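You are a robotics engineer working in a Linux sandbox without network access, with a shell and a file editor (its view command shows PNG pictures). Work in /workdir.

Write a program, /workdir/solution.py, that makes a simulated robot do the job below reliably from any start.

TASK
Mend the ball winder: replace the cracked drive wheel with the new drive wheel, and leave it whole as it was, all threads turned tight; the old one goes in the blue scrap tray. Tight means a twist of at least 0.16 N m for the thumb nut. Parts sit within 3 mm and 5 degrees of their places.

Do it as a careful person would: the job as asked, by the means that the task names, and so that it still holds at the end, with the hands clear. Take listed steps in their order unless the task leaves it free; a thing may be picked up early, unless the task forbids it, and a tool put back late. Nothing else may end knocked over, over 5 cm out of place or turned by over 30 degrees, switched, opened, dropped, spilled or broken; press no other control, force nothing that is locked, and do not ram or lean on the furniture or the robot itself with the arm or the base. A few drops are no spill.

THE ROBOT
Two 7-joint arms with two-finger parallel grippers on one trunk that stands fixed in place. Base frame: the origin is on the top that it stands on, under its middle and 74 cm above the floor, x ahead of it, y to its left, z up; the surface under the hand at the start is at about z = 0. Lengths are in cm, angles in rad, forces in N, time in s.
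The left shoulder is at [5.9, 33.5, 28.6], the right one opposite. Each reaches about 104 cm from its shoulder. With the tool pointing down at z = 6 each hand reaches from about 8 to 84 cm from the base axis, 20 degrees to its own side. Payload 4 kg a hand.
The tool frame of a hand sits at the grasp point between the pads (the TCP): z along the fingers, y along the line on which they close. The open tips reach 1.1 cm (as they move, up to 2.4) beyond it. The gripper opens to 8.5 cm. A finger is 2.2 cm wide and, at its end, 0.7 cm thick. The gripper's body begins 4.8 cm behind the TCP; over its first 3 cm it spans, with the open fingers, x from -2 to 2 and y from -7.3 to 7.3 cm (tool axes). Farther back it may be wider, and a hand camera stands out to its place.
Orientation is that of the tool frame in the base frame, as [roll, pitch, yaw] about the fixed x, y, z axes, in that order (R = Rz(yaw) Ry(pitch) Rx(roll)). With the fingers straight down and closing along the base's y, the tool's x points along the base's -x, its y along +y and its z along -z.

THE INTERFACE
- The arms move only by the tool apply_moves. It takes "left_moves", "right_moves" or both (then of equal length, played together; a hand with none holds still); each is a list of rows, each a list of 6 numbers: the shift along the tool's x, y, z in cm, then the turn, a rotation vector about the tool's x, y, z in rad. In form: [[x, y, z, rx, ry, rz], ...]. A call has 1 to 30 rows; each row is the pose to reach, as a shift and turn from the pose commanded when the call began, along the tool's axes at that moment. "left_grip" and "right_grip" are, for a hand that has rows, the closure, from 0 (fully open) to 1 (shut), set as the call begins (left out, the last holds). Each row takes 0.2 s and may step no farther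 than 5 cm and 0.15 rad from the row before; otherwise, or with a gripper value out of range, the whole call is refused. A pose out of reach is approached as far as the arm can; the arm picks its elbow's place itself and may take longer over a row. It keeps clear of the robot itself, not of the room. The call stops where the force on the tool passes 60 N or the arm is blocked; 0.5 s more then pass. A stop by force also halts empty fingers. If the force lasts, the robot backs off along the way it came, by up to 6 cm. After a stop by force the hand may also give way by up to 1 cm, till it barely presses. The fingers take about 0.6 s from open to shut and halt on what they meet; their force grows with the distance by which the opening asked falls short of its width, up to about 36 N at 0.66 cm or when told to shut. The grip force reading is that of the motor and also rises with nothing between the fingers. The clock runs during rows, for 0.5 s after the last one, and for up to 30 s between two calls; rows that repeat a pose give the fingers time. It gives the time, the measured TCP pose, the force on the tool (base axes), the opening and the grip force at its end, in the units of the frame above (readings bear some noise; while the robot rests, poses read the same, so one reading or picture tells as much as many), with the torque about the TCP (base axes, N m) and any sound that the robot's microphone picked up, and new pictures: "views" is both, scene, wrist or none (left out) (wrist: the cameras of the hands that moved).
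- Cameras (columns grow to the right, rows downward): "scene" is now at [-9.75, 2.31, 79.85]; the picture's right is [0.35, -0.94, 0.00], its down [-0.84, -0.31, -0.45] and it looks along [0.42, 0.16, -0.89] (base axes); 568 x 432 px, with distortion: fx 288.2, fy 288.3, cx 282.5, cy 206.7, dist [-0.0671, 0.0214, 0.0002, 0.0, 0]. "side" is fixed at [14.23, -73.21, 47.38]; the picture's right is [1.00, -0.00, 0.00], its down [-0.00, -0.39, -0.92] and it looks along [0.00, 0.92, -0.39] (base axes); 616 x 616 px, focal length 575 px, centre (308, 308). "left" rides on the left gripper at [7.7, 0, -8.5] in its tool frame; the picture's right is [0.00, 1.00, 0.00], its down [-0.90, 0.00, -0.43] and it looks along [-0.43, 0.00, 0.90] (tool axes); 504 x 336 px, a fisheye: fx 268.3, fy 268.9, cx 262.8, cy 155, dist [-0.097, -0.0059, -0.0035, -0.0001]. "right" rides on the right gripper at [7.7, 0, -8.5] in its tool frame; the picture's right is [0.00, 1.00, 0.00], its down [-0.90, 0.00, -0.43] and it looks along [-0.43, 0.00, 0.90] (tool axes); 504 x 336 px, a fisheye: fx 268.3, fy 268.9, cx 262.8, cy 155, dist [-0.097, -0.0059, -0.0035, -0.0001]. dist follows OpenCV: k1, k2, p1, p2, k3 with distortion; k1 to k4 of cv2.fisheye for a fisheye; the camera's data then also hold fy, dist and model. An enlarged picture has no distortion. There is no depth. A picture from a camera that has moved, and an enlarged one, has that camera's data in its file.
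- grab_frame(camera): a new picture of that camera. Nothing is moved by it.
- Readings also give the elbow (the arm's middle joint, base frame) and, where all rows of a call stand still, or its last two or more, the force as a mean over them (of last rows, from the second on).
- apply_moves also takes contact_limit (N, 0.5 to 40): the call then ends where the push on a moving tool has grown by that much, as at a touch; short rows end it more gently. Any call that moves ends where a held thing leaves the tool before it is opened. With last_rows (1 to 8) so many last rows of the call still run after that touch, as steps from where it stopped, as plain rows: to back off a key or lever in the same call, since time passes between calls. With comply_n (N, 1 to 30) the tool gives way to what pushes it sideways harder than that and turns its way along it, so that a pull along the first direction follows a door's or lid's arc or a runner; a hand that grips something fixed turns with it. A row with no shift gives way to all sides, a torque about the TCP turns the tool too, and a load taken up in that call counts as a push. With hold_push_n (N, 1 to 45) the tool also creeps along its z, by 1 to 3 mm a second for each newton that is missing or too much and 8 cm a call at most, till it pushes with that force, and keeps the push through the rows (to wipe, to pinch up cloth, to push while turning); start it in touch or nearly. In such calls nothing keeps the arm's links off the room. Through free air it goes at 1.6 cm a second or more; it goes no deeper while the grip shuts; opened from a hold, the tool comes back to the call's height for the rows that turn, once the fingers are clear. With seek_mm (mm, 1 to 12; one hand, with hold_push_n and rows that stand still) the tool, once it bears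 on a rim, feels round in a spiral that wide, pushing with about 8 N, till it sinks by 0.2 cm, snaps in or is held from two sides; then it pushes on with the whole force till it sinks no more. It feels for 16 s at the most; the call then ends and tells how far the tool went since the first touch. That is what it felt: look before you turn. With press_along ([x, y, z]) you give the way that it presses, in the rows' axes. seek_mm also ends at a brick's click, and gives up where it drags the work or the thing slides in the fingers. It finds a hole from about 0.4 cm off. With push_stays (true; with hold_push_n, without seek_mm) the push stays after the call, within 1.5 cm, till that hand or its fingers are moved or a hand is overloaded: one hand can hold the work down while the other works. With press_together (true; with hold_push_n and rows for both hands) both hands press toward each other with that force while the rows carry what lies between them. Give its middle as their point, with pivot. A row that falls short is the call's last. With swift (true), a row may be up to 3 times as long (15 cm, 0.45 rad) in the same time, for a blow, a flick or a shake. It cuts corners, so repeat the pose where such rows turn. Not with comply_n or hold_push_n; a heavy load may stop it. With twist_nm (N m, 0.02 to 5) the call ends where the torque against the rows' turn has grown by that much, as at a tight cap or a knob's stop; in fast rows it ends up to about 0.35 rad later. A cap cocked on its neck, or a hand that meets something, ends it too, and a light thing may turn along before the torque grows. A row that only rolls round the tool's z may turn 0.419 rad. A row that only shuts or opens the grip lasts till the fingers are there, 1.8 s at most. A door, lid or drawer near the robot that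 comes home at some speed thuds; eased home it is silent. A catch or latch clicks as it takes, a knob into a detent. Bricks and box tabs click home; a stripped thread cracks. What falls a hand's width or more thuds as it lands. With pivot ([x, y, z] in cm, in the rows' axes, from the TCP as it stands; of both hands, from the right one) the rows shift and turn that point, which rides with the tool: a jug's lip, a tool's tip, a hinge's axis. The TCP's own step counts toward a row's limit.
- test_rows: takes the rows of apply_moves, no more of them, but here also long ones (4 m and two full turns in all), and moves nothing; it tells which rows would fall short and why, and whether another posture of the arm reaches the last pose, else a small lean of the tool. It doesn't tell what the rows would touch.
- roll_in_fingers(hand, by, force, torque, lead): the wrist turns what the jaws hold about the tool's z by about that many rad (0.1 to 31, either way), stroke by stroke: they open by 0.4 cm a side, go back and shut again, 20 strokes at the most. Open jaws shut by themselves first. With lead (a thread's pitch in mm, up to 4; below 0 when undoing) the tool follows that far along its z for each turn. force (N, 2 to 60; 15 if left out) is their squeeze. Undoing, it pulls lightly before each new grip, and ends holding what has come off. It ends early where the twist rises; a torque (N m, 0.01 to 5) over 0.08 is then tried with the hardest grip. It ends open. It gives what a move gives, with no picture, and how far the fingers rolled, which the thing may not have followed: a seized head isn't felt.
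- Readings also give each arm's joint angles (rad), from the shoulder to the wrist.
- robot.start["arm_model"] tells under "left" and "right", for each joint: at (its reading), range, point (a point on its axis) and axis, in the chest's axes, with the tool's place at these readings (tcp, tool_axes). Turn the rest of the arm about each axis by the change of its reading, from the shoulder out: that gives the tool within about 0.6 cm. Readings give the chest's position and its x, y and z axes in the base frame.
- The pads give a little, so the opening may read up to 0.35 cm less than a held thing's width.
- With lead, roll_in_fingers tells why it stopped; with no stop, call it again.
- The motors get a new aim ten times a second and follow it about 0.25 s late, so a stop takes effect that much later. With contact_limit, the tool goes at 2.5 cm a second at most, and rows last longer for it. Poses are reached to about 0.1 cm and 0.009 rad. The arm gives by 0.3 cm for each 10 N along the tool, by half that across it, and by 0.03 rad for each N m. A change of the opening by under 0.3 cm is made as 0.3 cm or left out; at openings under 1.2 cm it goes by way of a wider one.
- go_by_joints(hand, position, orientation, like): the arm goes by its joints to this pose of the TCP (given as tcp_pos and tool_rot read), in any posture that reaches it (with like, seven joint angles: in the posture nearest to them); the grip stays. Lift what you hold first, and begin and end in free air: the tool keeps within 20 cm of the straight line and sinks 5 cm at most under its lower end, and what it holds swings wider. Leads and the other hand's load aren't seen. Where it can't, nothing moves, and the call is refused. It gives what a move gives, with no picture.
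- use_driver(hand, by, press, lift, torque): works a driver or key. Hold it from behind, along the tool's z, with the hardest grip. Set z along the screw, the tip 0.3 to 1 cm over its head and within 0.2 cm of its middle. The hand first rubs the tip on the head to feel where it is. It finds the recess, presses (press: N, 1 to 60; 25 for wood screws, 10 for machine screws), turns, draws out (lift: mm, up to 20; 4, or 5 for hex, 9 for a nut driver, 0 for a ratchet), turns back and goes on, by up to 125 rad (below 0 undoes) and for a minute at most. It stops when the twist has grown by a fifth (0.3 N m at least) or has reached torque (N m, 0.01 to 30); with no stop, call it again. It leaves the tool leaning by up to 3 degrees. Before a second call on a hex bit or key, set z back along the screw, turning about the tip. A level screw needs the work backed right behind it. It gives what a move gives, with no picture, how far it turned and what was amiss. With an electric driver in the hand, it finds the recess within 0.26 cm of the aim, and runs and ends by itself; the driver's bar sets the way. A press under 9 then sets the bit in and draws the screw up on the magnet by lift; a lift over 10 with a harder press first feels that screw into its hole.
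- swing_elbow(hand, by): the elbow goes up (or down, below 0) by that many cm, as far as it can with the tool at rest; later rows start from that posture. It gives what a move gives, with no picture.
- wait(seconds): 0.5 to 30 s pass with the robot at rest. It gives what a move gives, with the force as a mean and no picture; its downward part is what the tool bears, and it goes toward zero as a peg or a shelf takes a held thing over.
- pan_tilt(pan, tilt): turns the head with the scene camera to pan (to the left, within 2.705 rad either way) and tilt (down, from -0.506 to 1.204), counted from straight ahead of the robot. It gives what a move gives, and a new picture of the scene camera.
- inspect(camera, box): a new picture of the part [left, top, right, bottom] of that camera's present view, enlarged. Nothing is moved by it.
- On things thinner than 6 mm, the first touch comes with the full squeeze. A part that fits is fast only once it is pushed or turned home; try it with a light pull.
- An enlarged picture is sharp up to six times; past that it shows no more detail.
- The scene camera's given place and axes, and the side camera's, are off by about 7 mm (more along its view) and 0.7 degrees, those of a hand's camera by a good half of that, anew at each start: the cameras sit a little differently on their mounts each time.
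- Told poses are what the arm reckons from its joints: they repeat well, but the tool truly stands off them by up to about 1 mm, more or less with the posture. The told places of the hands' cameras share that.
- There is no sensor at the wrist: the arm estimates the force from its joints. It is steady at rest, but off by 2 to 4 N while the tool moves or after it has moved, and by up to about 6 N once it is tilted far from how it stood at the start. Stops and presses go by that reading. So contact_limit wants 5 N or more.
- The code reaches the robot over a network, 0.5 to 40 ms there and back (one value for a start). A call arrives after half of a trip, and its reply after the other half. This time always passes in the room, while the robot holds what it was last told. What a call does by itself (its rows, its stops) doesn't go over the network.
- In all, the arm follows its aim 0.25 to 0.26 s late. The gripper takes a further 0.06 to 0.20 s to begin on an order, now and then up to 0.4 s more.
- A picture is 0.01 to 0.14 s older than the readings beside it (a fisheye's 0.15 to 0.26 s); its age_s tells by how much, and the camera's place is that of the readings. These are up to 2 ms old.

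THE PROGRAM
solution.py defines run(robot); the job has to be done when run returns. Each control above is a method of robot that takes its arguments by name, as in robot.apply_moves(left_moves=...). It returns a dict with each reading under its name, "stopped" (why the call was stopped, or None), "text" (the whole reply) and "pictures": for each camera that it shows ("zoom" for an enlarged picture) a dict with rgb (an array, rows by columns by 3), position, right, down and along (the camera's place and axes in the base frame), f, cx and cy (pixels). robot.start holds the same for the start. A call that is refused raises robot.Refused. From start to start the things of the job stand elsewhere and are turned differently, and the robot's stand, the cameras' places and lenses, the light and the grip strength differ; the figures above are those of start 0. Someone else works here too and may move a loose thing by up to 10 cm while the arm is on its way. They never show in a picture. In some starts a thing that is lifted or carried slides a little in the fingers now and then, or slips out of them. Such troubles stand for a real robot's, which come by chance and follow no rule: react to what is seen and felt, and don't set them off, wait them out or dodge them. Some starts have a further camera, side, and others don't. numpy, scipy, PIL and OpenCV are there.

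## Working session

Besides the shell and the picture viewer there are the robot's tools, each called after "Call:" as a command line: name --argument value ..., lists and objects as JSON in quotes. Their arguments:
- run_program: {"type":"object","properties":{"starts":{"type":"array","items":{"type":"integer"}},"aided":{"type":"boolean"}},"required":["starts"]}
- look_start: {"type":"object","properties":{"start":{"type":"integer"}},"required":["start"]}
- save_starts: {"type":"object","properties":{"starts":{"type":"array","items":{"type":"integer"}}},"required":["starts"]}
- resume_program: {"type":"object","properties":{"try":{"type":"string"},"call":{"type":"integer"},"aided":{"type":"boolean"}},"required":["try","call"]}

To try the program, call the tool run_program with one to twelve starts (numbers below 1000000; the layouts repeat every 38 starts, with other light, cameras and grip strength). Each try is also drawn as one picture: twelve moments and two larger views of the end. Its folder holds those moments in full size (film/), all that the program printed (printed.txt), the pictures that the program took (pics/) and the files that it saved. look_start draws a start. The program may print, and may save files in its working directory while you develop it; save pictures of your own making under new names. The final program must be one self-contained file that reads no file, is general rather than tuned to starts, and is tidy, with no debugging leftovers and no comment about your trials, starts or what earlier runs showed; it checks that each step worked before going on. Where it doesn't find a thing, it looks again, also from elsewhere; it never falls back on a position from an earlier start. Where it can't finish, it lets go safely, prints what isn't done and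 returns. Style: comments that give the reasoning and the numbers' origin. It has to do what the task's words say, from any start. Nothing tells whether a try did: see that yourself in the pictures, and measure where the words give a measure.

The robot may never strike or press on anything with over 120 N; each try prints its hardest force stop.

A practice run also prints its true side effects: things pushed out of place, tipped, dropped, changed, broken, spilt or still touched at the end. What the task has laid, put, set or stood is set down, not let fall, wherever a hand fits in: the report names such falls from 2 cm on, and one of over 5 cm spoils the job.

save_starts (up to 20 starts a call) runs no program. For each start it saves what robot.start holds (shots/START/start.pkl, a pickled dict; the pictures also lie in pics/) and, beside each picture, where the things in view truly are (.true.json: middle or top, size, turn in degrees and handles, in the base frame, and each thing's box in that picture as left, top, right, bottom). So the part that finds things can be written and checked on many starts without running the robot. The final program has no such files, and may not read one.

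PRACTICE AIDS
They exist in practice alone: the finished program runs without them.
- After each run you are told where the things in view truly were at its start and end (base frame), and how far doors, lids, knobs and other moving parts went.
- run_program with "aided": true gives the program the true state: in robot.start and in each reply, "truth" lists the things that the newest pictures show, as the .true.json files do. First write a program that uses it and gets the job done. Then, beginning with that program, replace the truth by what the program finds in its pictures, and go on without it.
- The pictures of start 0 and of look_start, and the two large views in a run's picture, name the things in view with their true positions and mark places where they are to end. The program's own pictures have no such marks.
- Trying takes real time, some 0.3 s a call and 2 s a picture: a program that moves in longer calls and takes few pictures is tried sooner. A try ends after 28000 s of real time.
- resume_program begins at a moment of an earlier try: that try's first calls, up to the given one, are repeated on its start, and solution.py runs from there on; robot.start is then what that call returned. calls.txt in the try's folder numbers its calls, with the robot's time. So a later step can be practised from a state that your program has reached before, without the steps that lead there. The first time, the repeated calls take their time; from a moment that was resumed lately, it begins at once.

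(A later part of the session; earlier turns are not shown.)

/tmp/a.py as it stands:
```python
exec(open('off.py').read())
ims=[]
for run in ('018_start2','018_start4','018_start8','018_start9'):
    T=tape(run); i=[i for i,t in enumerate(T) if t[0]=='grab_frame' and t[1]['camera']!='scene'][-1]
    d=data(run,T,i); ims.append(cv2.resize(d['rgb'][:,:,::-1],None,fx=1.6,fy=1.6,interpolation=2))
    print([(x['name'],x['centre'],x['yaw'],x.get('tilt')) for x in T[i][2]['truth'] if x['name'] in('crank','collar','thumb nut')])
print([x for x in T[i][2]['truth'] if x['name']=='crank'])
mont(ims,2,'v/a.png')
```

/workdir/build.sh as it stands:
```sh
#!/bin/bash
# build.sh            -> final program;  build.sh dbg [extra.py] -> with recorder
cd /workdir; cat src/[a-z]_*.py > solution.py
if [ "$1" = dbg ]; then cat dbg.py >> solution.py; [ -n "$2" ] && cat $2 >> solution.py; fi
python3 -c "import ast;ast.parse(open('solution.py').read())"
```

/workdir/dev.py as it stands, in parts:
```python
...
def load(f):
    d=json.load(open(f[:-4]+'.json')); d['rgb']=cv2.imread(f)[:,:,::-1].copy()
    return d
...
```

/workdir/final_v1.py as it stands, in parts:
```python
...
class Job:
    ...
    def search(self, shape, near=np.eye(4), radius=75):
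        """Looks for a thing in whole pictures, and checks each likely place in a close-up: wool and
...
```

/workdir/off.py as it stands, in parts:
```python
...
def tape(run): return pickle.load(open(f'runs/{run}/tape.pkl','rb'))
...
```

Call:
run_program --starts '[20,21,22,23,24,25,26,27,28,29,30,31]'

```text
start 20: the program ran to its end; ended at 489 s after 359 calls; force stops 0; side effects: none; picture: runs/025_start20/film.png
truly, at the start (base frame, cm): ball winder base middle [25.6, -13.0, 6.9], turned -66.0 degrees; drive wheel middle [20.6, -41.1, 1.4], turned 146.0 degrees; crank middle [29.0, -20.7, 6.6], turned -66.0 degrees; collar middle [27.9, -18.3, 6.1], turned -66.0 degrees; thumb nut middle [27.9, -18.3, 7.2], turned -66.0 degrees; cracked drive wheel middle [27.9, -18.3, 4.2], turned -66.0 degrees; blue scrap tray top [20.2, 15.0, 0.4], turned -90.0 degrees; wound wool ball middle [46.5, -53.0, 3.2], turned 110.0 degrees; leaflet middle [52.2, -8.1, 13.3], turned -92.0 degrees; wound wool ball middle [28.5, -68.0, 3.2], turned 60.0 degrees; wound wool ball middle [55.5, -70.0, 3.2], turned 160.0 degrees; wound wool ball middle [46.5, 23.0, 3.2], turned -40.0 degrees
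truly, at the end (base frame, cm): ball winder base middle [25.6, -13.0, 6.9], turned -67.0 degrees; drive wheel middle [27.9, -18.3, 4.2], turned 114.0 degrees; crank middle [29.0, -20.7, 6.6], turned -67.0 degrees; collar middle [28.0, -18.3, 6.1], turned -89.0 degrees; thumb nut middle [27.9, -18.3, 7.2], turned 41.0 degrees; cracked drive wheel middle [20.3, 15.0, 1.8], turned -45.0 degrees; blue scrap tray top [20.2, 15.0, 0.4], turned -90.0 degrees; wound wool ball middle [28.5, -68.0, 3.2], turned 60.0 degrees; wound wool ball middle [28.5, 38.0, 3.2], turned -90.0 degrees; wound wool ball middle [46.5, 23.0, 3.2], turned -40.0 degrees; wound wool ball middle [55.5, 40.0, 3.2], turned 10.0 degrees; wound wool ball middle [46.5, -53.0, 3.2], turned 110.0 degrees
The ball winder is mended.

start 21: the program ran to its end; ended at 503 s after 383 calls; force stops 0; side effects: none; picture: runs/025_start21/film.png
truly, at the start (base frame, cm): ball winder base middle [21.2, 5.9, 6.9], turned -97.0 degrees; drive wheel middle [27.5, -18.8, 1.4], turned 137.0 degrees; crank middle [20.1, -2.4, 6.6], turned -97.0 degrees; collar middle [20.5, 0.2, 6.1], turned -97.0 degrees; thumb nut middle [20.5, 0.2, 7.2], turned -97.0 degrees; cracked drive wheel middle [20.5, 0.2, 4.2], turned -97.0 degrees; blue scrap tray top [25.2, 30.0, 0.4], turned -90.0 degrees; wound wool ball middle [51.5, 38.0, 3.2], turned -40.0 degrees; leaflet middle [47.7, -1.3, 13.3], turned -85.0 degrees; scrap tray middle [25.2, 30.0, 1.0], turned -90.0 degrees; wound wool ball middle [33.5, 53.0, 3.2], turned -90.0 degrees; wound wool ball middle [60.5, 55.0, 3.2], turned 10.0 degrees
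truly, at the end (base frame, cm): ball winder base middle [21.1, 5.9, 6.9], turned -98.0 degrees; drive wheel middle [20.4, 0.3, 4.2], turned 83.0 degrees; crank middle [20.0, -2.3, 6.6], turned -97.0 degrees; collar middle [20.4, 0.2, 6.1], turned -89.0 degrees; thumb nut middle [20.4, 0.2, 7.2], turned 166.0 degrees; cracked drive wheel middle [25.4, 30.0, 1.8], turned -89.0 degrees; blue scrap tray top [25.2, 30.0, 0.4], turned -90.0 degrees; wound wool ball middle [33.5, 53.0, 3.2], turned -90.0 degrees; wound wool ball middle [33.5, -53.0, 3.2], turned 60.0 degrees; wound wool ball middle [51.5, 38.0, 3.2], turned -40.0 degrees; scrap tray middle [25.2, 30.0, 1.0], turned -90.0 degrees; wound wool ball middle [60.5, 55.0, 3.2], turned 10.0 degrees
The ball winder is mended.

start 22: the program ran to its end; ended at 513 s after 390 calls; force stops 0; side effects: none; picture: runs/025_start22/film.png
truly, at the start (base frame, cm): ball winder base middle [22.8, -20.0, 6.9], turned -120.0 degrees; drive wheel middle [27.2, -40.4, 1.4], turned -79.0 degrees; crank middle [18.6, -27.3, 6.6], turned -120.0 degrees; collar middle [19.9, -25.0, 6.1], turned -120.0 degrees; thumb nut middle [19.9, -25.0, 7.2], turned -120.0 degrees; cracked drive wheel middle [19.9, -25.0, 4.2], turned -120.0 degrees; blue scrap tray top [20.2, 10.0, 0.4], turned -90.0 degrees; leaflet middle [48.0, -13.7, 13.3], turned -99.0 degrees; wound wool ball middle [46.5, -58.0, 3.2], turned 110.0 degrees; wound wool ball middle [46.5, 18.0, 3.2], turned -40.0 degrees; wound wool ball middle [55.5, -75.0, 3.2], turned 160.0 degrees; wound wool ball middle [28.5, -73.0, 3.2], turned 60.0 degrees; scrap tray middle [20.2, 10.0, 1.0], turned -90.0 degrees
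truly, at the end (base frame, cm): ball winder base middle [22.9, -20.0, 6.9], turned -120.0 degrees; drive wheel middle [20.1, -25.0, 4.2], turned 150.0 degrees; crank middle [18.7, -27.4, 6.6], turned -120.0 degrees; collar middle [20.0, -25.0, 6.1], turned -122.0 degrees; thumb nut middle [20.0, -25.0, 7.2], turned 171.0 degrees; cracked drive wheel middle [20.3, 9.9, 1.8], turned -135.0 degrees; blue scrap tray top [20.2, 10.0, 0.4], turned -90.0 degrees; wound wool ball middle [28.5, 33.0, 3.2], turned -90.0 degrees; wound wool ball middle [28.5, -73.0, 3.2], turned 60.0 degrees; wound wool ball middle [46.5, 18.0, 3.2], turned -40.0 degrees; wound wool ball middle [55.5, 35.0, 3.2], turned 10.0 degrees; wound wool ball middle [46.5, -58.0, 3.2], turned 110.0 degrees
The ball winder is mended.

start 23: the program ran to its end; ended at 509 s after 381 calls; force stops 0; side effects: none; picture: runs/025_start23/film.png
truly, at the start (base frame, cm): ball winder base middle [20.6, -1.1, 6.9], turned -87.0 degrees; drive wheel middle [23.6, -40.6, 1.4], turned -37.0 degrees; crank middle [21.0, -9.5, 6.6], turned -87.0 degrees; collar middle [20.9, -6.8, 6.1], turned -87.0 degrees; thumb nut middle [20.9, -6.8, 7.2], turned -87.0 degrees; cracked drive wheel middle [20.9, -6.8, 4.2], turned -87.0 degrees; blue scrap tray top [25.2, 20.0, 0.4], turned -90.0 degrees; leaflet middle [48.4, -17.3, 13.3], turned -94.0 degrees; wound wool ball middle [51.5, 28.0, 3.2], turned -40.0 degrees; wound wool ball middle [51.5, -48.0, 3.2], turned 110.0 degrees; scrap tray middle [25.2, 20.0, 1.0], turned -90.0 degrees; wound wool ball middle [33.5, -63.0, 3.2], turned 60.0 degrees
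truly, at the end (base frame, cm): ball winder base middle [20.5, -1.1, 6.9], turned -88.0 degrees; drive wheel middle [20.7, -6.8, 4.2], turned 2.0 degrees; crank middle [20.8, -9.5, 6.6], turned -87.0 degrees; collar middle [20.7, -6.8, 6.1], turned -79.0 degrees; thumb nut middle [20.7, -6.8, 7.2], turned -141.0 degrees; cracked drive wheel middle [25.3, 20.1, 1.8], turned -75.0 degrees; blue scrap tray top [25.2, 20.0, 0.4], turned -90.0 degrees; wound wool ball middle [33.5, 43.0, 3.2], turned -90.0 degrees; wound wool ball middle [33.5, -63.0, 3.2], turned 60.0 degrees; wound wool ball middle [51.5, 28.0, 3.2], turned -40.0 degrees; wound wool ball middle [60.5, 45.0, 3.2], turned 10.0 degrees; scrap tray middle [25.2, 20.0, 1.0], turned -90.0 degrees
The ball winder is mended.

start 24: the program ran to its end; ended at 484 s after 348 calls; force stops 0; side effects: none; picture: runs/025_start24/film.png
truly, at the start (base frame, cm): ball winder base middle [14.4, -7.3, 6.9], turned -95.0 degrees; drive wheel middle [25.9, -30.9, 1.4], turned 178.0 degrees; crank middle [13.7, -15.6, 6.6], turned -95.0 degrees; collar middle [13.9, -13.0, 6.1], turned -95.0 degrees; thumb nut middle [13.9, -13.0, 7.2], turned -95.0 degrees; cracked drive wheel middle [13.9, -13.0, 4.2], turned -95.0 degrees; blue scrap tray top [20.2, 20.0, 0.4], turned -90.0 degrees; leaflet middle [50.3, -10.4, 13.3], turned -100.0 degrees; wound wool ball middle [28.5, -63.0, 3.2], turned 60.0 degrees; wound wool ball middle [46.5, -48.0, 3.2], turned 110.0 degrees; wound wool ball middle [55.5, -65.0, 3.2], turned 160.0 degrees
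truly, at the end (base frame, cm): ball winder base middle [14.4, -7.2, 6.9], turned -95.0 degrees; drive wheel middle [14.0, -13.0, 4.2], turned 175.0 degrees; crank middle [13.8, -15.6, 6.6], turned -95.0 degrees; collar middle [13.9, -12.9, 6.1], turned -88.0 degrees; thumb nut middle [13.9, -13.0, 7.2], turned -31.0 degrees; cracked drive wheel middle [20.4, 19.9, 1.8], turned -136.0 degrees; blue scrap tray top [20.2, 20.0, 0.4], turned -90.0 degrees; wound wool ball middle [28.5, -63.0, 3.2], turned 60.0 degrees; wound wool ball middle [28.5, 43.0, 3.2], turned -90.0 degrees; wound wool ball middle [46.5, 28.0, 3.2], turned -40.0 degrees; wound wool ball middle [55.5, 45.0, 3.2], turned 10.0 degrees; wound wool ball middle [46.5, -48.0, 3.2], turned 110.0 degrees
The ball winder is mended.

start 25: the program ran to its end; ended at 624 s after 476 calls; force stops 0; side effects: none; picture: runs/025_start25/film.png
truly, at the start (base frame, cm): ball winder base middle [13.3, -9.8, 6.9], turned -89.0 degrees; drive wheel middle [32.0, -22.6, 1.4], turned 90.0 degrees; crank middle [13.4, -18.2, 6.6], turned -89.0 degrees; collar middle [13.3, -15.5, 6.1], turned -89.0 degrees; thumb nut middle [13.3, -15.5, 7.2], turned -89.0 degrees; cracked drive wheel middle [13.3, -15.5, 4.2], turned -89.0 degrees; blue scrap tray top [25.2, 30.0, 0.4], turned -90.0 degrees; leaflet middle [55.8, 0.4, 13.3], turned -90.0 degrees; wound wool ball middle [51.5, -38.0, 3.2], turned 110.0 degrees; wound wool ball middle [33.5, -53.0, 3.2], turned 60.0 degrees; wound wool ball middle [60.5, -55.0, 3.2], turned 160.0 degrees
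truly, at the end (base frame, cm): ball winder base middle [13.3, -9.8, 6.9], turned -89.0 degrees; drive wheel middle [13.3, -15.6, 4.2], turned 90.0 degrees; crank middle [13.3, -18.2, 6.6], turned -91.0 degrees; collar middle [13.3, -15.6, 6.1], turned -82.0 degrees; thumb nut middle [13.3, -15.6, 7.2], turned -125.0 degrees; cracked drive wheel middle [25.5, 30.1, 1.8], turned -90.0 degrees; blue scrap tray top [25.2, 30.0, 0.4], turned -90.0 degrees; wound wool ball middle [33.5, 53.0, 3.2], turned -90.0 degrees; wound wool ball middle [33.5, -53.0, 3.2], turned 60.0 degrees; wound wool ball middle [51.5, -38.0, 3.2], turned 110.0 degrees; wound wool ball middle [51.5, 38.0, 3.2], turned -40.0 degrees; scrap tray middle [25.2, 30.0, 1.0], turned -90.0 degrees; wound wool ball middle [60.5, -55.0, 3.2], turned 160.0 degrees; wound wool ball middle [60.5, 55.0, 3.2], turned 10.0 degrees
Trying again: the thumb nut has slipped out of the fingers.
The ball winder is mended.

start 26: the program ran to its end; ended at 566 s after 445 calls; force stops 0; side effects: none; picture: runs/025_start26/film.png
truly, at the start (base frame, cm): ball winder base middle [10.9, 14.9, 6.9], turned -16.0 degrees; drive wheel middle [29.1, -22.3, 1.4], turned 177.0 degrees; crank middle [19.0, 12.6, 6.6], turned -16.0 degrees; collar middle [16.4, 13.3, 6.1], turned -16.0 degrees; thumb nut middle [16.5, 13.3, 7.2], turned -16.0 degrees; cracked drive wheel middle [16.5, 13.3, 4.2], turned -16.0 degrees; blue scrap tray top [25.2, 40.0, 0.4], turned -90.0 degrees; leaflet middle [60.9, 15.0, 13.3], turned -88.0 degrees; wound wool ball middle [51.5, 48.0, 3.2], turned -40.0 degrees; wound wool ball middle [33.5, 63.0, 3.2], turned -90.0 degrees; wound wool ball middle [60.5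, 65.0, 3.2], turned 10.0 degrees; scrap tray middle [25.2, 40.0, 1.0], turned -90.0 degrees; wound wool ball middle [51.5, -28.0, 3.2], turned 110.0 degrees
truly, at the end (base frame, cm): ball winder base middle [10.9, 14.9, 6.9], turned -16.0 degrees; drive wheel middle [16.5, 13.3, 4.2], turned 164.0 degrees; crank middle [19.0, 12.7, 6.6], turned -15.0 degrees; collar middle [16.4, 13.4, 6.1], turned -105.0 degrees; thumb nut middle [16.5, 13.3, 7.2], turned 111.0 degrees; cracked drive wheel middle [25.2, 40.2, 1.8], turned -89.0 degrees; blue scrap tray top [25.2, 40.0, 0.4], turned -90.0 degrees; wound wool ball middle [33.5, -43.0, 3.2], turned 60.0 degrees; wound wool ball middle [33.5, 63.0, 3.2], turned -90.0 degrees; wound wool ball middle [51.5, -28.0, 3.2], turned 110.0 degrees; scrap tray middle [25.2, 40.0, 1.0], turned -90.0 degrees; wound wool ball middle [60.5, -45.0, 3.2], turned 160.0 degrees; wound wool ball middle [51.5, 48.0, 3.2], turned -40.0 degrees
Trying again: the fingers have missed the collar.
Trying again: the collar has slipped out of the fingers.
The ball winder is mended.

start 27: the program ran to its end; ended at 505 s after 385 calls; force stops 0; side effects: none; picture: runs/025_start27/film.png
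truly, at the start (base frame, cm): ball winder base middle [13.3, 15.8, 6.9], turned -93.0 degrees; drive wheel middle [22.1, -5.9, 1.4], turned 27.0 degrees; crank middle [12.8, 7.4, 6.6], turned -93.0 degrees; collar middle [13.0, 10.1, 6.1], turned -93.0 degrees; thumb nut middle [13.0, 10.1, 7.2], turned -93.0 degrees; cracked drive wheel middle [13.0, 10.1, 4.2], turned -93.0 degrees; blue scrap tray top [25.2, 40.0, 0.4], turned -90.0 degrees; leaflet middle [46.1, 7.8, 13.3], turned -73.0 degrees; wound wool ball middle [51.5, 48.0, 3.2], turned -40.0 degrees; wound wool ball middle [33.5, 63.0, 3.2], turned -90.0 degrees; scrap tray middle [25.2, 40.0, 1.0], turned -90.0 degrees; wound wool ball middle [60.5, 65.0, 3.2], turned 10.0 degrees; wound wool ball middle [51.5, -28.0, 3.2], turned 110.0 degrees
truly, at the end (base frame, cm): ball winder base middle [13.2, 15.7, 6.9], turned -94.0 degrees; drive wheel middle [12.7, 10.0, 4.2], turned -5.0 degrees; crank middle [12.5, 7.3, 6.6], turned -95.0 degrees; collar middle [12.7, 9.9, 6.1], turned -110.0 degrees; thumb nut middle [12.8, 10.0, 7.2], turned -175.0 degrees; cracked drive wheel middle [25.2, 40.1, 1.8], turned -89.0 degrees; blue scrap tray top [25.2, 40.0, 0.4], turned -90.0 degrees; wound wool ball middle [33.5, -43.0, 3.2], turned 60.0 degrees; wound wool ball middle [33.5, 63.0, 3.2], turned -90.0 degrees; wound wool ball middle [51.5, -28.0, 3.2], turned 110.0 degrees; scrap tray middle [25.2, 40.0, 1.0], turned -90.0 degrees; wound wool ball middle [60.5, -45.0, 3.2], turned 160.0 degrees; wound wool ball middle [51.5, 48.0, 3.2], turned -40.0 degrees
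The ball winder is mended.

start 28: the program ran to its end; ended at 576 s after 428 calls; force stops 0; side effects: none; picture: runs/025_start28/film.png
truly, at the start (base frame, cm): ball winder base middle [32.3, -25.8, 6.9], turned -108.0 degrees; drive wheel middle [30.6, -53.2, 1.4], turned -47.0 degrees; crank middle [29.7, -33.8, 6.6], turned -108.0 degrees; collar middle [30.5, -31.2, 6.1], turned -108.0 degrees; thumb nut middle [30.5, -31.2, 7.2], turned -108.0 degrees; cracked drive wheel middle [30.5, -31.2, 4.2], turned -108.0 degrees; blue scrap tray top [20.2, 5.0, 0.4], turned -90.0 degrees; wound wool ball middle [46.5, -63.0, 3.2], turned 110.0 degrees; wound wool ball middle [46.5, 13.0, 3.2], turned -40.0 degrees; leaflet middle [55.5, -27.9, 13.3], turned -90.0 degrees; wound wool ball middle [28.5, -78.0, 3.2], turned 60.0 degrees; wound wool ball middle [55.5, -80.0, 3.2], turned 160.0 degrees
truly, at the end (base frame, cm): ball winder base middle [32.3, -25.8, 6.9], turned -109.0 degrees; drive wheel middle [30.4, -31.3, 4.2], turned -108.0 degrees; crank middle [29.6, -33.8, 6.6], turned -109.0 degrees; collar middle [30.4, -31.2, 6.1], turned -107.0 degrees; thumb nut middle [30.5, -31.3, 7.2], turned -89.0 degrees; cracked drive wheel middle [20.2, 4.8, 1.8], turned -106.0 degrees; blue scrap tray top [20.2, 5.0, 0.4], turned -90.0 degrees; wound wool ball middle [28.5, 28.0, 3.2], turned -90.0 degrees; wound wool ball middle [55.5, 30.0, 3.2], turned 10.0 degrees; wound wool ball middle [28.5, -78.0, 3.2], turned 60.0 degrees; wound wool ball middle [46.5, 13.0, 3.2], turned -40.0 degrees; wound wool ball middle [46.5, -63.0, 3.2], turned 110.0 degrees
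Trying again: the crank has slipped out of the fingers.
The ball winder is mended.

start 29: the program ran to its end; ended at 494 s after 390 calls; force stops 0; side effects: none; picture: runs/025_start29/film.png
truly, at the start (base frame, cm): ball winder base middle [14.2, 0.8, 6.9], turned -93.0 degrees; drive wheel middle [17.5, -21.3, 1.4], turned -127.0 degrees; crank middle [13.7, -7.6, 6.6], turned -93.0 degrees; collar middle [13.8, -5.0, 6.1], turned -93.0 degrees; thumb nut middle [13.8, -5.0, 7.2], turned -93.0 degrees; cracked drive wheel middle [13.8, -5.0, 4.2], turned -93.0 degrees; blue scrap tray top [25.2, 30.0, 0.4], turned -90.0 degrees; wound wool ball middle [51.5, -38.0, 3.2], turned 110.0 degrees; wound wool ball middle [51.5, 38.0, 3.2], turned -40.0 degrees; leaflet middle [57.0, -5.3, 13.3], turned -96.0 degrees; scrap tray middle [25.2, 30.0, 1.0], turned -90.0 degrees; wound wool ball middle [33.5, -53.0, 3.2], turned 60.0 degrees; wound wool ball middle [60.5, -55.0, 3.2], turned 160.0 degrees; wound wool ball middle [33.5, 53.0, 3.2], turned -90.0 degrees
truly, at the end (base frame, cm): ball winder base middle [14.1, 0.7, 6.9], turned -94.0 degrees; drive wheel middle [13.7, -5.0, 4.2], turned 176.0 degrees; crank middle [13.5, -7.7, 6.6], turned -94.0 degrees; collar middle [13.8, -5.0, 6.1], turned -88.0 degrees; thumb nut middle [13.7, -5.0, 7.2], turned -42.0 degrees; cracked drive wheel middle [25.5, 29.9, 1.8], turned -15.0 degrees; blue scrap tray top [25.2, 30.0, 0.4], turned -90.0 degrees; wound wool ball middle [33.5, -53.0, 3.2], turned 60.0 degrees; wound wool ball middle [33.5, 53.0, 3.2], turned -90.0 degrees; wound wool ball middle [51.5, 38.0, 3.2], turned -40.0 degrees; wound wool ball middle [51.5, -38.0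, 3.2], turned 110.0 degrees; scrap tray middle [25.2, 30.0, 1.0], turned -90.0 degrees; wound wool ball middle [60.5, -55.0, 3.2], turned 160.0 degrees; wound wool ball middle [60.5, 55.0, 3.2], turned 10.0 degrees
The ball winder is mended.

start 30: the program ran to its end; ended at 576 s after 434 calls; force stops 0; side effects: none; picture: runs/025_start30/film.png
truly, at the start (base frame, cm): ball winder base middle [25.8, -15.7, 6.9], turned -41.0 degrees; drive wheel middle [18.0, -40.3, 1.4], turned 100.0 degrees; crank middle [32.1, -21.3, 6.6], turned -41.0 degrees; collar middle [30.1, -19.5, 6.1], turned -41.0 degrees; thumb nut middle [30.1, -19.5, 7.2], turned -41.0 degrees; cracked drive wheel middle [30.1, -19.5, 4.2], turned -41.0 degrees; blue scrap tray top [20.2, 15.0, 0.4], turned -90.0 degrees; wound wool ball middle [46.5, -53.0, 3.2], turned 110.0 degrees; wound wool ball middle [55.5, -70.0, 3.2], turned 160.0 degrees; wound wool ball middle [28.5, -68.0, 3.2], turned 60.0 degrees; leaflet middle [51.8, -20.2, 13.3], turned -84.0 degrees; wound wool ball middle [46.5, 23.0, 3.2], turned -40.0 degrees
truly, at the end (base frame, cm): ball winder base middle [25.8, -15.7, 6.9], turned -41.0 degrees; drive wheel middle [30.2, -19.4, 4.2], turned 49.0 degrees; crank middle [32.2, -21.2, 6.6], turned -41.0 degrees; collar middle [30.2, -19.5, 6.1], turned -50.0 degrees; thumb nut middle [30.2, -19.5, 7.2], turned -36.0 degrees; cracked drive wheel middle [20.3, 15.0, 1.8], turned 15.0 degrees; blue scrap tray top [20.2, 15.0, 0.4], turned -90.0 degrees; wound wool ball middle [28.5, -68.0, 3.2], turned 60.0 degrees; wound wool ball middle [28.5, 38.0, 3.2], turned -90.0 degrees; wound wool ball middle [46.5, 23.0, 3.2], turned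 -40.0 degrees; wound wool ball middle [55.5, 40.0, 3.2], turned 10.0 degrees; wound wool ball middle [46.5, -53.0, 3.2], turned 110.0 degrees
Trying again: the fingers have missed the collar.
The ball winder is mended.

start 31: the program ran to its end; ended at 544 s after 399 calls; force stops 0; side effects: none; picture: runs/025_start31/film.png
truly, at the start (base frame, cm): ball winder base middle [18.6, -20.2, 6.9], turned -85.0 degrees; drive wheel middle [34.4, -25.3, 1.4], turned 21.0 degrees; crank middle [19.3, -28.6, 6.6], turned -85.0 degrees; collar middle [19.1, -25.9, 6.1], turned -85.0 degrees; thumb nut middle [19.1, -25.9, 7.2], turned -85.0 degrees; cracked drive wheel middle [19.1, -25.9, 4.2], turned -85.0 degrees; blue scrap tray top [25.2, 15.0, 0.4], turned -90.0 degrees; wound wool ball middle [51.5, -53.0, 3.2], turned 110.0 degrees; leaflet middle [56.0, -13.3, 13.3], turned -89.0 degrees; wound wool ball middle [60.5, -70.0, 3.2], turned 160.0 degrees; wound wool ball middle [33.5, -68.0, 3.2], turned 60.0 degrees; scrap tray middle [25.2, 15.0, 1.0], turned -90.0 degrees
truly, at the end (base frame, cm): ball winder base middle [18.6, -20.2, 6.9], turned -85.0 degrees; drive wheel middle [19.0, -26.0, 4.2], turned -85.0 degrees; crank middle [19.2, -28.6, 6.6], turned -85.0 degrees; collar middle [19.0, -25.9, 6.1], turned -107.0 degrees; thumb nut middle [19.1, -25.9, 7.2], turned -93.0 degrees; cracked drive wheel middle [25.4, 14.9, 1.8], turned -120.0 degrees; blue scrap tray top [25.2, 15.0, 0.4], turned -90.0 degrees; wound wool ball middle [33.5, 38.0, 3.2], turned -90.0 degrees; wound wool ball middle [33.5, -68.0, 3.2], turned 60.0 degrees; wound wool ball middle [51.5, 23.0, 3.2], turned -40.0 degrees; wound wool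 ball middle [60.5, 40.0, 3.2], turned 10.0 degrees; scrap tray middle [25.2, 15.0, 1.0], turned -90.0 degrees; wound wool ball middle [51.5, -53.0, 3.2], turned 110.0 degrees
The ball winder is mended.
```

View /workdir/runs/025_start26/film.png

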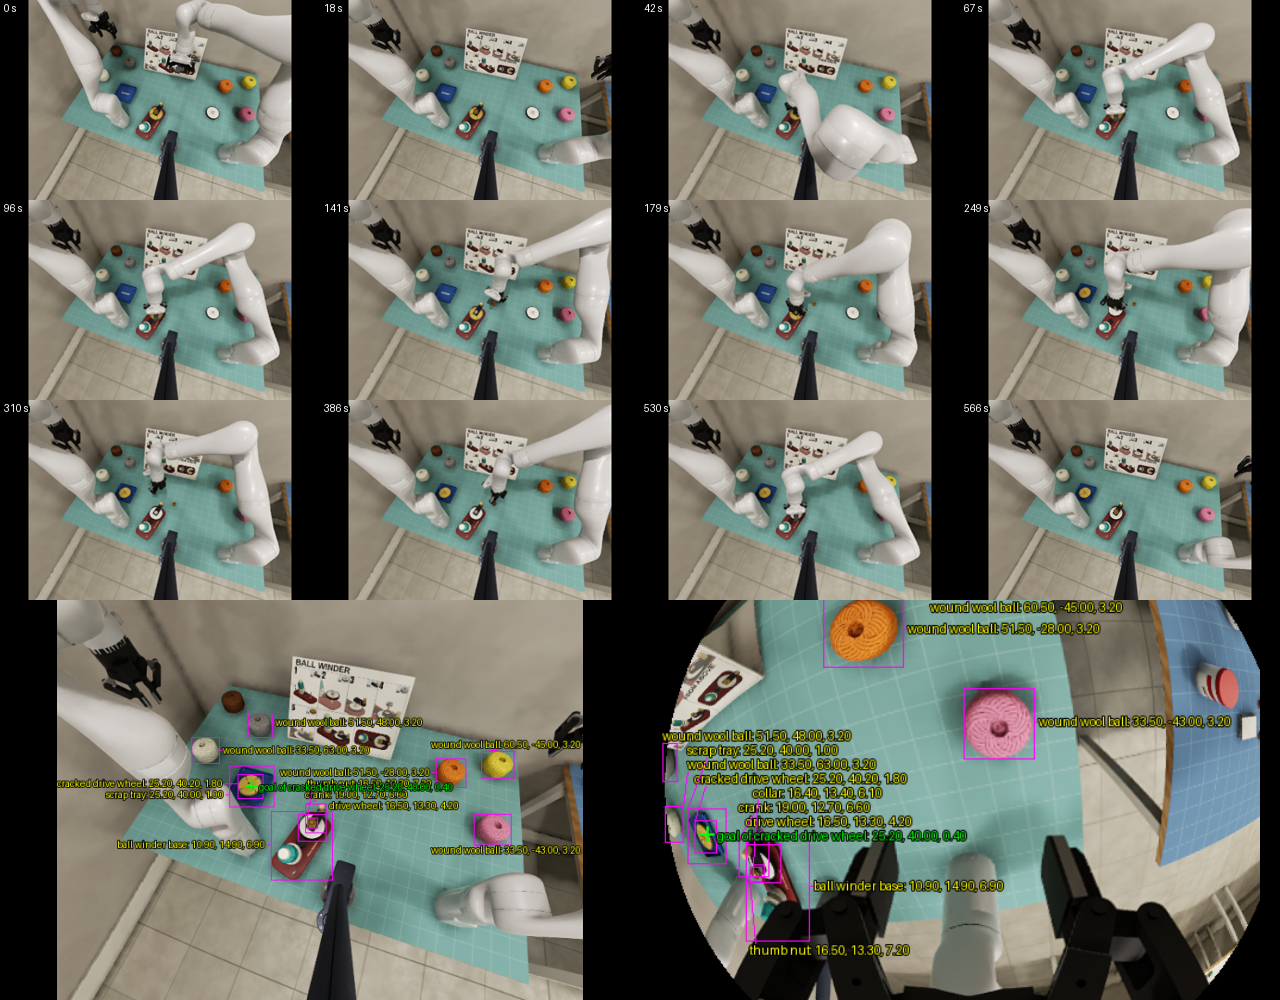

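```bash
cd /workdir; ls runs/025_start26; tail -32 runs/025_start26/calls.txt | cut -c1-200; tail -12 runs/024_start194/log.txt | cut -c1-150
```

```text
calls.txt
film
film.png
pics
printed.txt
solution.py
414 534.3 s apply_moves
415 535.0 s apply_moves
416 535.7 s apply_moves
417 536.7 s wait
418 537.6 s apply_moves
419 538.7 s wait
420 539.4 s apply_moves
421 541.3 s apply_moves
422 542.6 s apply_moves
423 544.0 s apply_moves
424 544.8 s apply_moves
425 545.5 s apply_moves
426 546.5 s wait
427 547.8 s apply_moves
428 548.8 s wait
429 549.9 s apply_moves
430 550.7 s apply_moves
431 551.7 s wait
432 552.6 s apply_moves
433 553.6 s wait
434 554.7 s apply_moves
435 556.2 s apply_moves
436 557.2 s wait
437 557.3 s inspect
438 557.5 s grab_frame
439 557.6 s inspect
440 558.4 s apply_moves
441 559.1 s apply_moves
442 559.1 s test_rows
443 562.4 s apply_moves
444 565.3 s apply_moves
445 566.3 s wait
[372] stroke True 2.75 [-3.8, 0.2, -0.9] [-0.1, -0.15, 0.03] [22.04, -3.75, 9.34]
[376] stroke True 2.95 [-3.9, -0.4, 0.2] [0.23, -0.02, 0.07] [22.11, -3.77, 9.2]
[380] stroke True 2.75 [-2.7, -1.4, -1.3] [-0.07, -0.26, -0.04] [22.1, -3.78, 9.14]
[385] twist_borne 0.00
[389]    apply_moves stopped: stopped in row 18 (left hand): the torque grew by the amount asked; the commanded pose is now the measured one
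[389] stroke False 2.92 [-0.5, 0.9, -1.3] [0.0, -0.21, -0.03] [22.09, -3.8, 9.07]
[394] twist_borne 0.29
[398] match ball winder (22.06 -3.70 0.00 | -142.6 tilt 0.0) share 0.78 col 0.81 moved 0.17 true (22.13 -3.77 6.9 | -142 0)
[398] seated crank (0.00 0.00 4.20 | -0.0 tilt 0.0) true (22.09 -3.67 6.6 | -142 0)
[398] seated thumb nut (0.00 0.00 6.50 | -0.0 tilt 0.0) true (22.10 -3.70 7.2 | 126 0)
[398] ===== check cracked wheel
[400] match cracked wheel (26.00 29.30 0.40 | -136.2 tilt 0.0) share 0.89 col 1.00 moved 1.21 true (25.10 30.10 1.8 | -135 0)
```

```bash
cd /workdir; grep -n "twist_borne" runs/024_start170/log.txt | tail -1; cat > solution.py <<'E'
def run(robot):
    def roll(by, grip=None):
        k = {} if grip is None else {"left_grip": grip}
        robot.apply_moves(left_moves=[[0, 0, 0, 0, 0, by]], **k)
        return robot.wait(seconds=0.5)
    base = robot.wait(seconds=0.5)
    r = roll(0, 1.0)
    print("open", base["left_ft_torque"], "shut", r["left_ft_torque"], r["left_finger_gap"])
    for i in range(14):
        r = roll(-0.03)
        print(round(-0.03 * (i + 1), 2), r["left_ft_torque"][2], r["left_tool_rot"][2], end=" | ")
    print("open", roll(0, 0.5)["left_ft_torque"])
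E
grep "choose thumb" runs/024_start170/log.txt runs/024_start194/log.txt | cut -c1-70
```

```text
191:[358] twist_borne 0.29
runs/024_start170/log.txt:[25] choose thumb nut left lean 0.00 0.00 to
runs/024_start170/log.txt:[30] choose thumb nut left lean 0.00 0.00 to
runs/024_start170/log.txt:[263] choose thumb nut left lean 0.00 0.00 t
runs/024_start170/log.txt:[290] choose thumb nut left lean 0.00 0.00 t
runs/024_start194/log.txt:[26] choose thumb nut left lean 0.00 0.00 to
runs/024_start194/log.txt:[31] choose thumb nut left lean 0.00 0.00 to
runs/024_start194/log.txt:[308] choose thumb nut left lean 0.00 0.00 t
runs/024_start194/log.txt:[336] choose thumb nut left lean 0.00 0.00 t
```

Call:
resume_program --try "024_start194" --call 394 --aided true

```text
start 194: the program ran to its end; ended at 557 s after 33 calls; force stops 0; side effects: none; picture: runs/026_start194/film.png
truly, at the start (base frame, cm): ball winder base middle [26.8, -0.3, 6.9], turned -141.0 degrees; drive wheel middle [19.8, -26.9, 1.4], turned -101.0 degrees; crank middle [20.2, -5.5, 6.6], turned -141.0 degrees; collar middle [22.3, -3.9, 6.1], turned -141.0 degrees; thumb nut middle [22.3, -3.9, 7.2], turned -141.0 degrees; cracked drive wheel middle [22.3, -3.9, 4.2], turned -141.0 degrees; blue scrap tray top [25.2, 30.0, 0.4], turned -90.0 degrees; wound wool ball middle [51.5, -38.0, 3.2], turned 110.0 degrees; leaflet middle [59.7, -7.1, 13.3], turned -90.0 degrees; wound wool ball middle [51.5, 38.0, 3.2], turned -40.0 degrees; scrap tray middle [25.2, 30.0, 1.0], turned -90.0 degrees; wound wool ball middle [33.5, -53.0, 3.2], turned 60.0 degrees; wound wool ball middle [60.5, -55.0, 3.2], turned 160.0 degrees
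truly, at the end (base frame, cm): ball winder base middle [26.7, -0.2, 6.9], turned -142.0 degrees; drive wheel middle [22.1, -3.7, 4.2], turned 127.0 degrees; crank middle [20.0, -5.3, 6.6], turned -142.0 degrees; collar middle [22.2, -3.6, 6.1], turned 179.0 degrees; thumb nut middle [22.1, -3.7, 7.3], turned 140.0 degrees; cracked drive wheel middle [25.1, 30.1, 1.8], turned -135.0 degrees; blue scrap tray top [25.2, 30.0, 0.4], turned -90.0 degrees; wound wool ball middle [33.5, -53.0, 3.2], turned 60.0 degrees; scrap tray middle [25.2, 30.0, 1.0], turned -90.0 degrees; leaflet middle [59.7, -7.1, 13.3], turned -90.0 degrees; wound wool ball middle [51.5, -38.0, 3.2], turned 110.0 degrees; wound wool ball middle [60.5, -55.0, 3.2], turned 160.0 degrees
open [-0.12, -0.17, -0.05] shut [-0.18, -0.17, -0.01] 2.92
-0.03 -0.12 -1.494 | -0.06 -0.09 -1.464 | -0.09 0.08 -1.428 | -0.12 0.18 -1.396 | -0.15 -0.02 -1.372 | -0.18 -0.23 -1.349 | -0.21 -0.13 -1.316 | -0.24 -0.14 -1.29 | -0.27 -0.25 -1.255 | -0.3 -0.18 -1.225 | -0.33 -0.18 -1.196 | -0.36 -0.23 -1.162 | -0.39 -0.18 -1.133 | -0.42 -0.16 -1.107 | open [0.04, 0.14, -0.1]
```

```bash
cd /workdir; cat > solution.py <<'E'
def run(robot):
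    def roll(by, grip=None):
        k = {} if grip is None else {"left_grip": grip}
        robot.apply_moves(left_moves=[[0, 0, 0, 0, 0, by]], **k)
        return robot.wait(seconds=0.5)
    def nut():
        return [t["yaw"] for t in robot.grab_frame(camera="left")["truth"] if t["name"] == "thumb nut"]
    print("nut", nut())
    for by in (0.04, 0.06, -0.04, -0.06, -0.08, -0.08, -0.08, -0.08, -0.08):
        roll(0, 1.0)
        a = roll(by)["left_ft_torque"][2]
        b = roll(0, 0.53)["left_ft_torque"][2]
        print(by, round(a - b, 2), nut(), end=" | ")
E
```

```text
(no output)
```

Call:
resume_program --try "024_start194" --call 394 --aided true

```text
start 194: the program ran to its end; ended at 580 s after 64 calls; force stops 0; side effects: none; picture: runs/027_start194/film.png
truly, at the start (base frame, cm): ball winder base middle [26.8, -0.3, 6.9], turned -141.0 degrees; drive wheel middle [19.8, -26.9, 1.4], turned -101.0 degrees; crank middle [20.2, -5.5, 6.6], turned -141.0 degrees; collar middle [22.3, -3.9, 6.1], turned -141.0 degrees; thumb nut middle [22.3, -3.9, 7.2], turned -141.0 degrees; cracked drive wheel middle [22.3, -3.9, 4.2], turned -141.0 degrees; blue scrap tray top [25.2, 30.0, 0.4], turned -90.0 degrees; wound wool ball middle [51.5, -38.0, 3.2], turned 110.0 degrees; leaflet middle [59.7, -7.1, 13.3], turned -90.0 degrees; wound wool ball middle [51.5, 38.0, 3.2], turned -40.0 degrees; scrap tray middle [25.2, 30.0, 1.0], turned -90.0 degrees; wound wool ball middle [33.5, -53.0, 3.2], turned 60.0 degrees; wound wool ball middle [60.5, -55.0, 3.2], turned 160.0 degrees
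truly, at the end (base frame, cm): ball winder base middle [26.7, -0.2, 6.9], turned -142.0 degrees; drive wheel middle [22.1, -3.7, 4.2], turned 127.0 degrees; crank middle [20.0, -5.3, 6.6], turned -142.0 degrees; collar middle [22.2, -3.6, 6.1], turned 179.0 degrees; thumb nut middle [22.1, -3.7, 7.2], turned 137.0 degrees; cracked drive wheel middle [25.1, 30.1, 1.8], turned -135.0 degrees; blue scrap tray top [25.2, 30.0, 0.4], turned -90.0 degrees; wound wool ball middle [33.5, -53.0, 3.2], turned 60.0 degrees; scrap tray middle [25.2, 30.0, 1.0], turned -90.0 degrees; leaflet middle [59.7, -7.1, 13.3], turned -90.0 degrees; wound wool ball middle [51.5, -38.0, 3.2], turned 110.0 degrees; wound wool ball middle [60.5, -55.0, 3.2], turned 160.0 degrees
nut [126.0]
0.04 0.28 [124.0] | 0.06 0.25 [121.0] | -0.04 -0.08 [121.0] | -0.06 0.04 [121.0] | -0.08 -0.17 [121.0] | -0.08 -0.25 [125.0] | -0.08 -0.26 [128.0] | -0.08 -0.19 [133.0] | -0.08 -0.14 [137.0] |
```

```bash
cd /workdir; cp final_v1.py solution.py; python - <<'E'
import glob,pickle,re,collections
C=collections.Counter()
for f in sorted(glob.glob('runs/02[0-4]*/tape.pkl')):
    T=pickle.load(open(f,'rb'))
    for n,k,r,_ in T:
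        for key in r:
            if 'sound' in key or 'heard' in key: C[(key,re.sub(r'[\d.]+','#',str(r[key]))[:90])]+=1
        for l in (r.get('text') or '').split('\n'):
            if re.search('sound|crack[^e]|thud|click|heard',l): C[re.sub(r'[\d.]+','#',l)[:110]]+=1
for k,v in C.most_common(12): print(v,k)
E
for f in runs/0{16,18,20,21,22,23,24}*/log.txt; do grep twist_borne $f | tail -1 | awk '{print $3}'; done | sort -n | tr '\n' ' '; grep -l "strip\|crack[^e]" runs/*/printed.txt | head; ls runs | cut -c1-3 | uniq | tr '\n' ' '
```

```text
7 ('heard', 'thud')
7 heard: thud
0.29 0.29 0.29 0.29 0.29 0.30 0.30 0.31 0.33 0.36 0.37 0.39 0.42 0.42 0.49 0.57 0.60 0.60 0.62 0.63 0.67 0.69 0.73 0.77 0.79 0.80 0.82 0.85 002 003 004 005 006 007 008 009 010 011 012 013 014 015 016 017 018 019 020 021 022 023 024 025 026 027 
```

```bash
cd /workdir; cat > solution.py <<'E'
def run(robot):
    def roll(by, grip=None):
        k = {} if grip is None else {"left_grip": grip}
        m = robot.apply_moves(left_moves=[[0, 0, 0, 0, 0, by / 2], [0, 0, 0, 0, 0, by]], **k)
        w = robot.wait(seconds=0.5)
        if m.get("heard") or w.get("heard"): print("HEARD", m.get("heard"), w.get("heard"))
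        return w
    def nut():
        return [t["yaw"] for t in robot.grab_frame(camera="left")["truth"] if t["name"] == "thumb nut"]
    for i in range(12):
        roll(0, 1.0)
        a = roll(0.25)["left_ft_torque"][2]
        b = roll(0, 0.53)["left_ft_torque"][2]
        print(round(a - b, 2), nut(), end=" | ")
        roll(-0.2)
E
```

```text
(no output)
```

Call:
resume_program --try "024_start194" --call 394 --aided true

```text
start 194: the program ran to its end; ended at 629 s after 108 calls; force stops 0; side effects: none; picture: runs/028_start194/film.png
truly, at the start (base frame, cm): ball winder base middle [26.8, -0.3, 6.9], turned -141.0 degrees; drive wheel middle [19.8, -26.9, 1.4], turned -101.0 degrees; crank middle [20.2, -5.5, 6.6], turned -141.0 degrees; collar middle [22.3, -3.9, 6.1], turned -141.0 degrees; thumb nut middle [22.3, -3.9, 7.2], turned -141.0 degrees; cracked drive wheel middle [22.3, -3.9, 4.2], turned -141.0 degrees; blue scrap tray top [25.2, 30.0, 0.4], turned -90.0 degrees; wound wool ball middle [51.5, -38.0, 3.2], turned 110.0 degrees; leaflet middle [59.7, -7.1, 13.3], turned -90.0 degrees; wound wool ball middle [51.5, 38.0, 3.2], turned -40.0 degrees; scrap tray middle [25.2, 30.0, 1.0], turned -90.0 degrees; wound wool ball middle [33.5, -53.0, 3.2], turned 60.0 degrees; wound wool ball middle [60.5, -55.0, 3.2], turned 160.0 degrees
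truly, at the end (base frame, cm): ball winder base middle [26.7, -0.2, 6.9], turned -142.0 degrees; drive wheel middle [22.1, -3.7, 4.2], turned 127.0 degrees; crank middle [20.0, -5.3, 6.6], turned -142.0 degrees; collar middle [22.1, -3.6, 6.1], turned 179.0 degrees; thumb nut middle [22.1, -3.7, 7.2], turned 120.0 degrees; cracked drive wheel middle [25.1, 30.1, 1.8], turned -135.0 degrees; blue scrap tray top [25.2, 30.0, 0.4], turned -90.0 degrees; wound wool ball middle [33.5, -53.0, 3.2], turned 60.0 degrees; scrap tray middle [25.2, 30.0, 1.0], turned -90.0 degrees; leaflet middle [59.7, -7.1, 13.3], turned -90.0 degrees; wound wool ball middle [51.5, -38.0, 3.2], turned 110.0 degrees; wound wool ball middle [60.5, -55.0, 3.2], turned 160.0 degrees
0.31 [120.0] | 0.39 [120.0] | 0.38 [120.0] | 0.15 [120.0] | 0.13 [120.0] | 0.22 [120.0] | 0.15 [120.0] | 0.08 [120.0] | -0.16 [120.0] | 0.18 [120.0] | 0.43 [120.0] | 0.68 [120.0] |
```

```bash
cd /workdir && cp final_v1.py solution.py && ./build.sh >/dev/null 2>&1; cmp final_v1.py solution.py && echo same; wc -l solution.py; head -60 solution.py
```

```text
same
1735 solution.py
"""Mends the ball winder: takes the thumb nut, the collar, the crank and the cracked drive wheel off
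the axle, lays that wheel in the scrap tray, and builds the stack up again on the new wheel.

Things are found by their colours and then measured by fitting a model of their edges to close-ups
from a hand's camera. Each step is checked by sight or by touch; a part that has slipped out of the
fingers or been moved is looked for, set upright if need be, and its step is taken again.
"""

from contextlib import suppress

import cv2
import numpy as np
from scipy.spatial.transform import Rotation


# -------------------------------------------------------------------------------------------------
# Poses: 4 x 4 matrices, lengths in cm
# -------------------------------------------------------------------------------------------------

inverse = np.linalg.inv


def wrap(angle, period=2 * np.pi):
    return (angle + period / 2) % period - period / 2


def pose_of(place=(0, 0, 0), turn=(0, 0, 0)):
    """The pose with this origin and this rotation vector."""
    pose = np.eye(4)
    pose[:3, :3] = cv2.Rodrigues(np.array(turn, float))[0]
    pose[:3, 3] = place
    return pose


def upright(x=0.0, y=0.0, z=0.0, yaw=0.0):
    return pose_of((x, y, z), (0, 0, yaw))


def moved(pose, points):
    """Points in one pose, or in each of a stack of poses."""
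    points = np.asarray(points, float) @ np.swapaxes(pose[..., :3, :3], -1, -2)
    return points + (pose[:3, 3] if pose.ndim == 2 else pose[:, None, :3, 3])


def raised(pose, height):
    return upright(z=height) @ pose


def yaw_of(pose):
    """The bearing of the x axis, taken from the y axis: that one stays level when a hand leans."""
    return np.arctan2(-pose[..., 0, 1], pose[..., 1, 1]) + np.pi * (pose[..., 2, 2] < 0)


def tilt_of(pose):
    return np.arccos(np.clip(pose[2, 2], -1, 1))


def turn_of(pose):
    return Rotation.from_matrix(pose[:3, :3]).as_rotvec()
```

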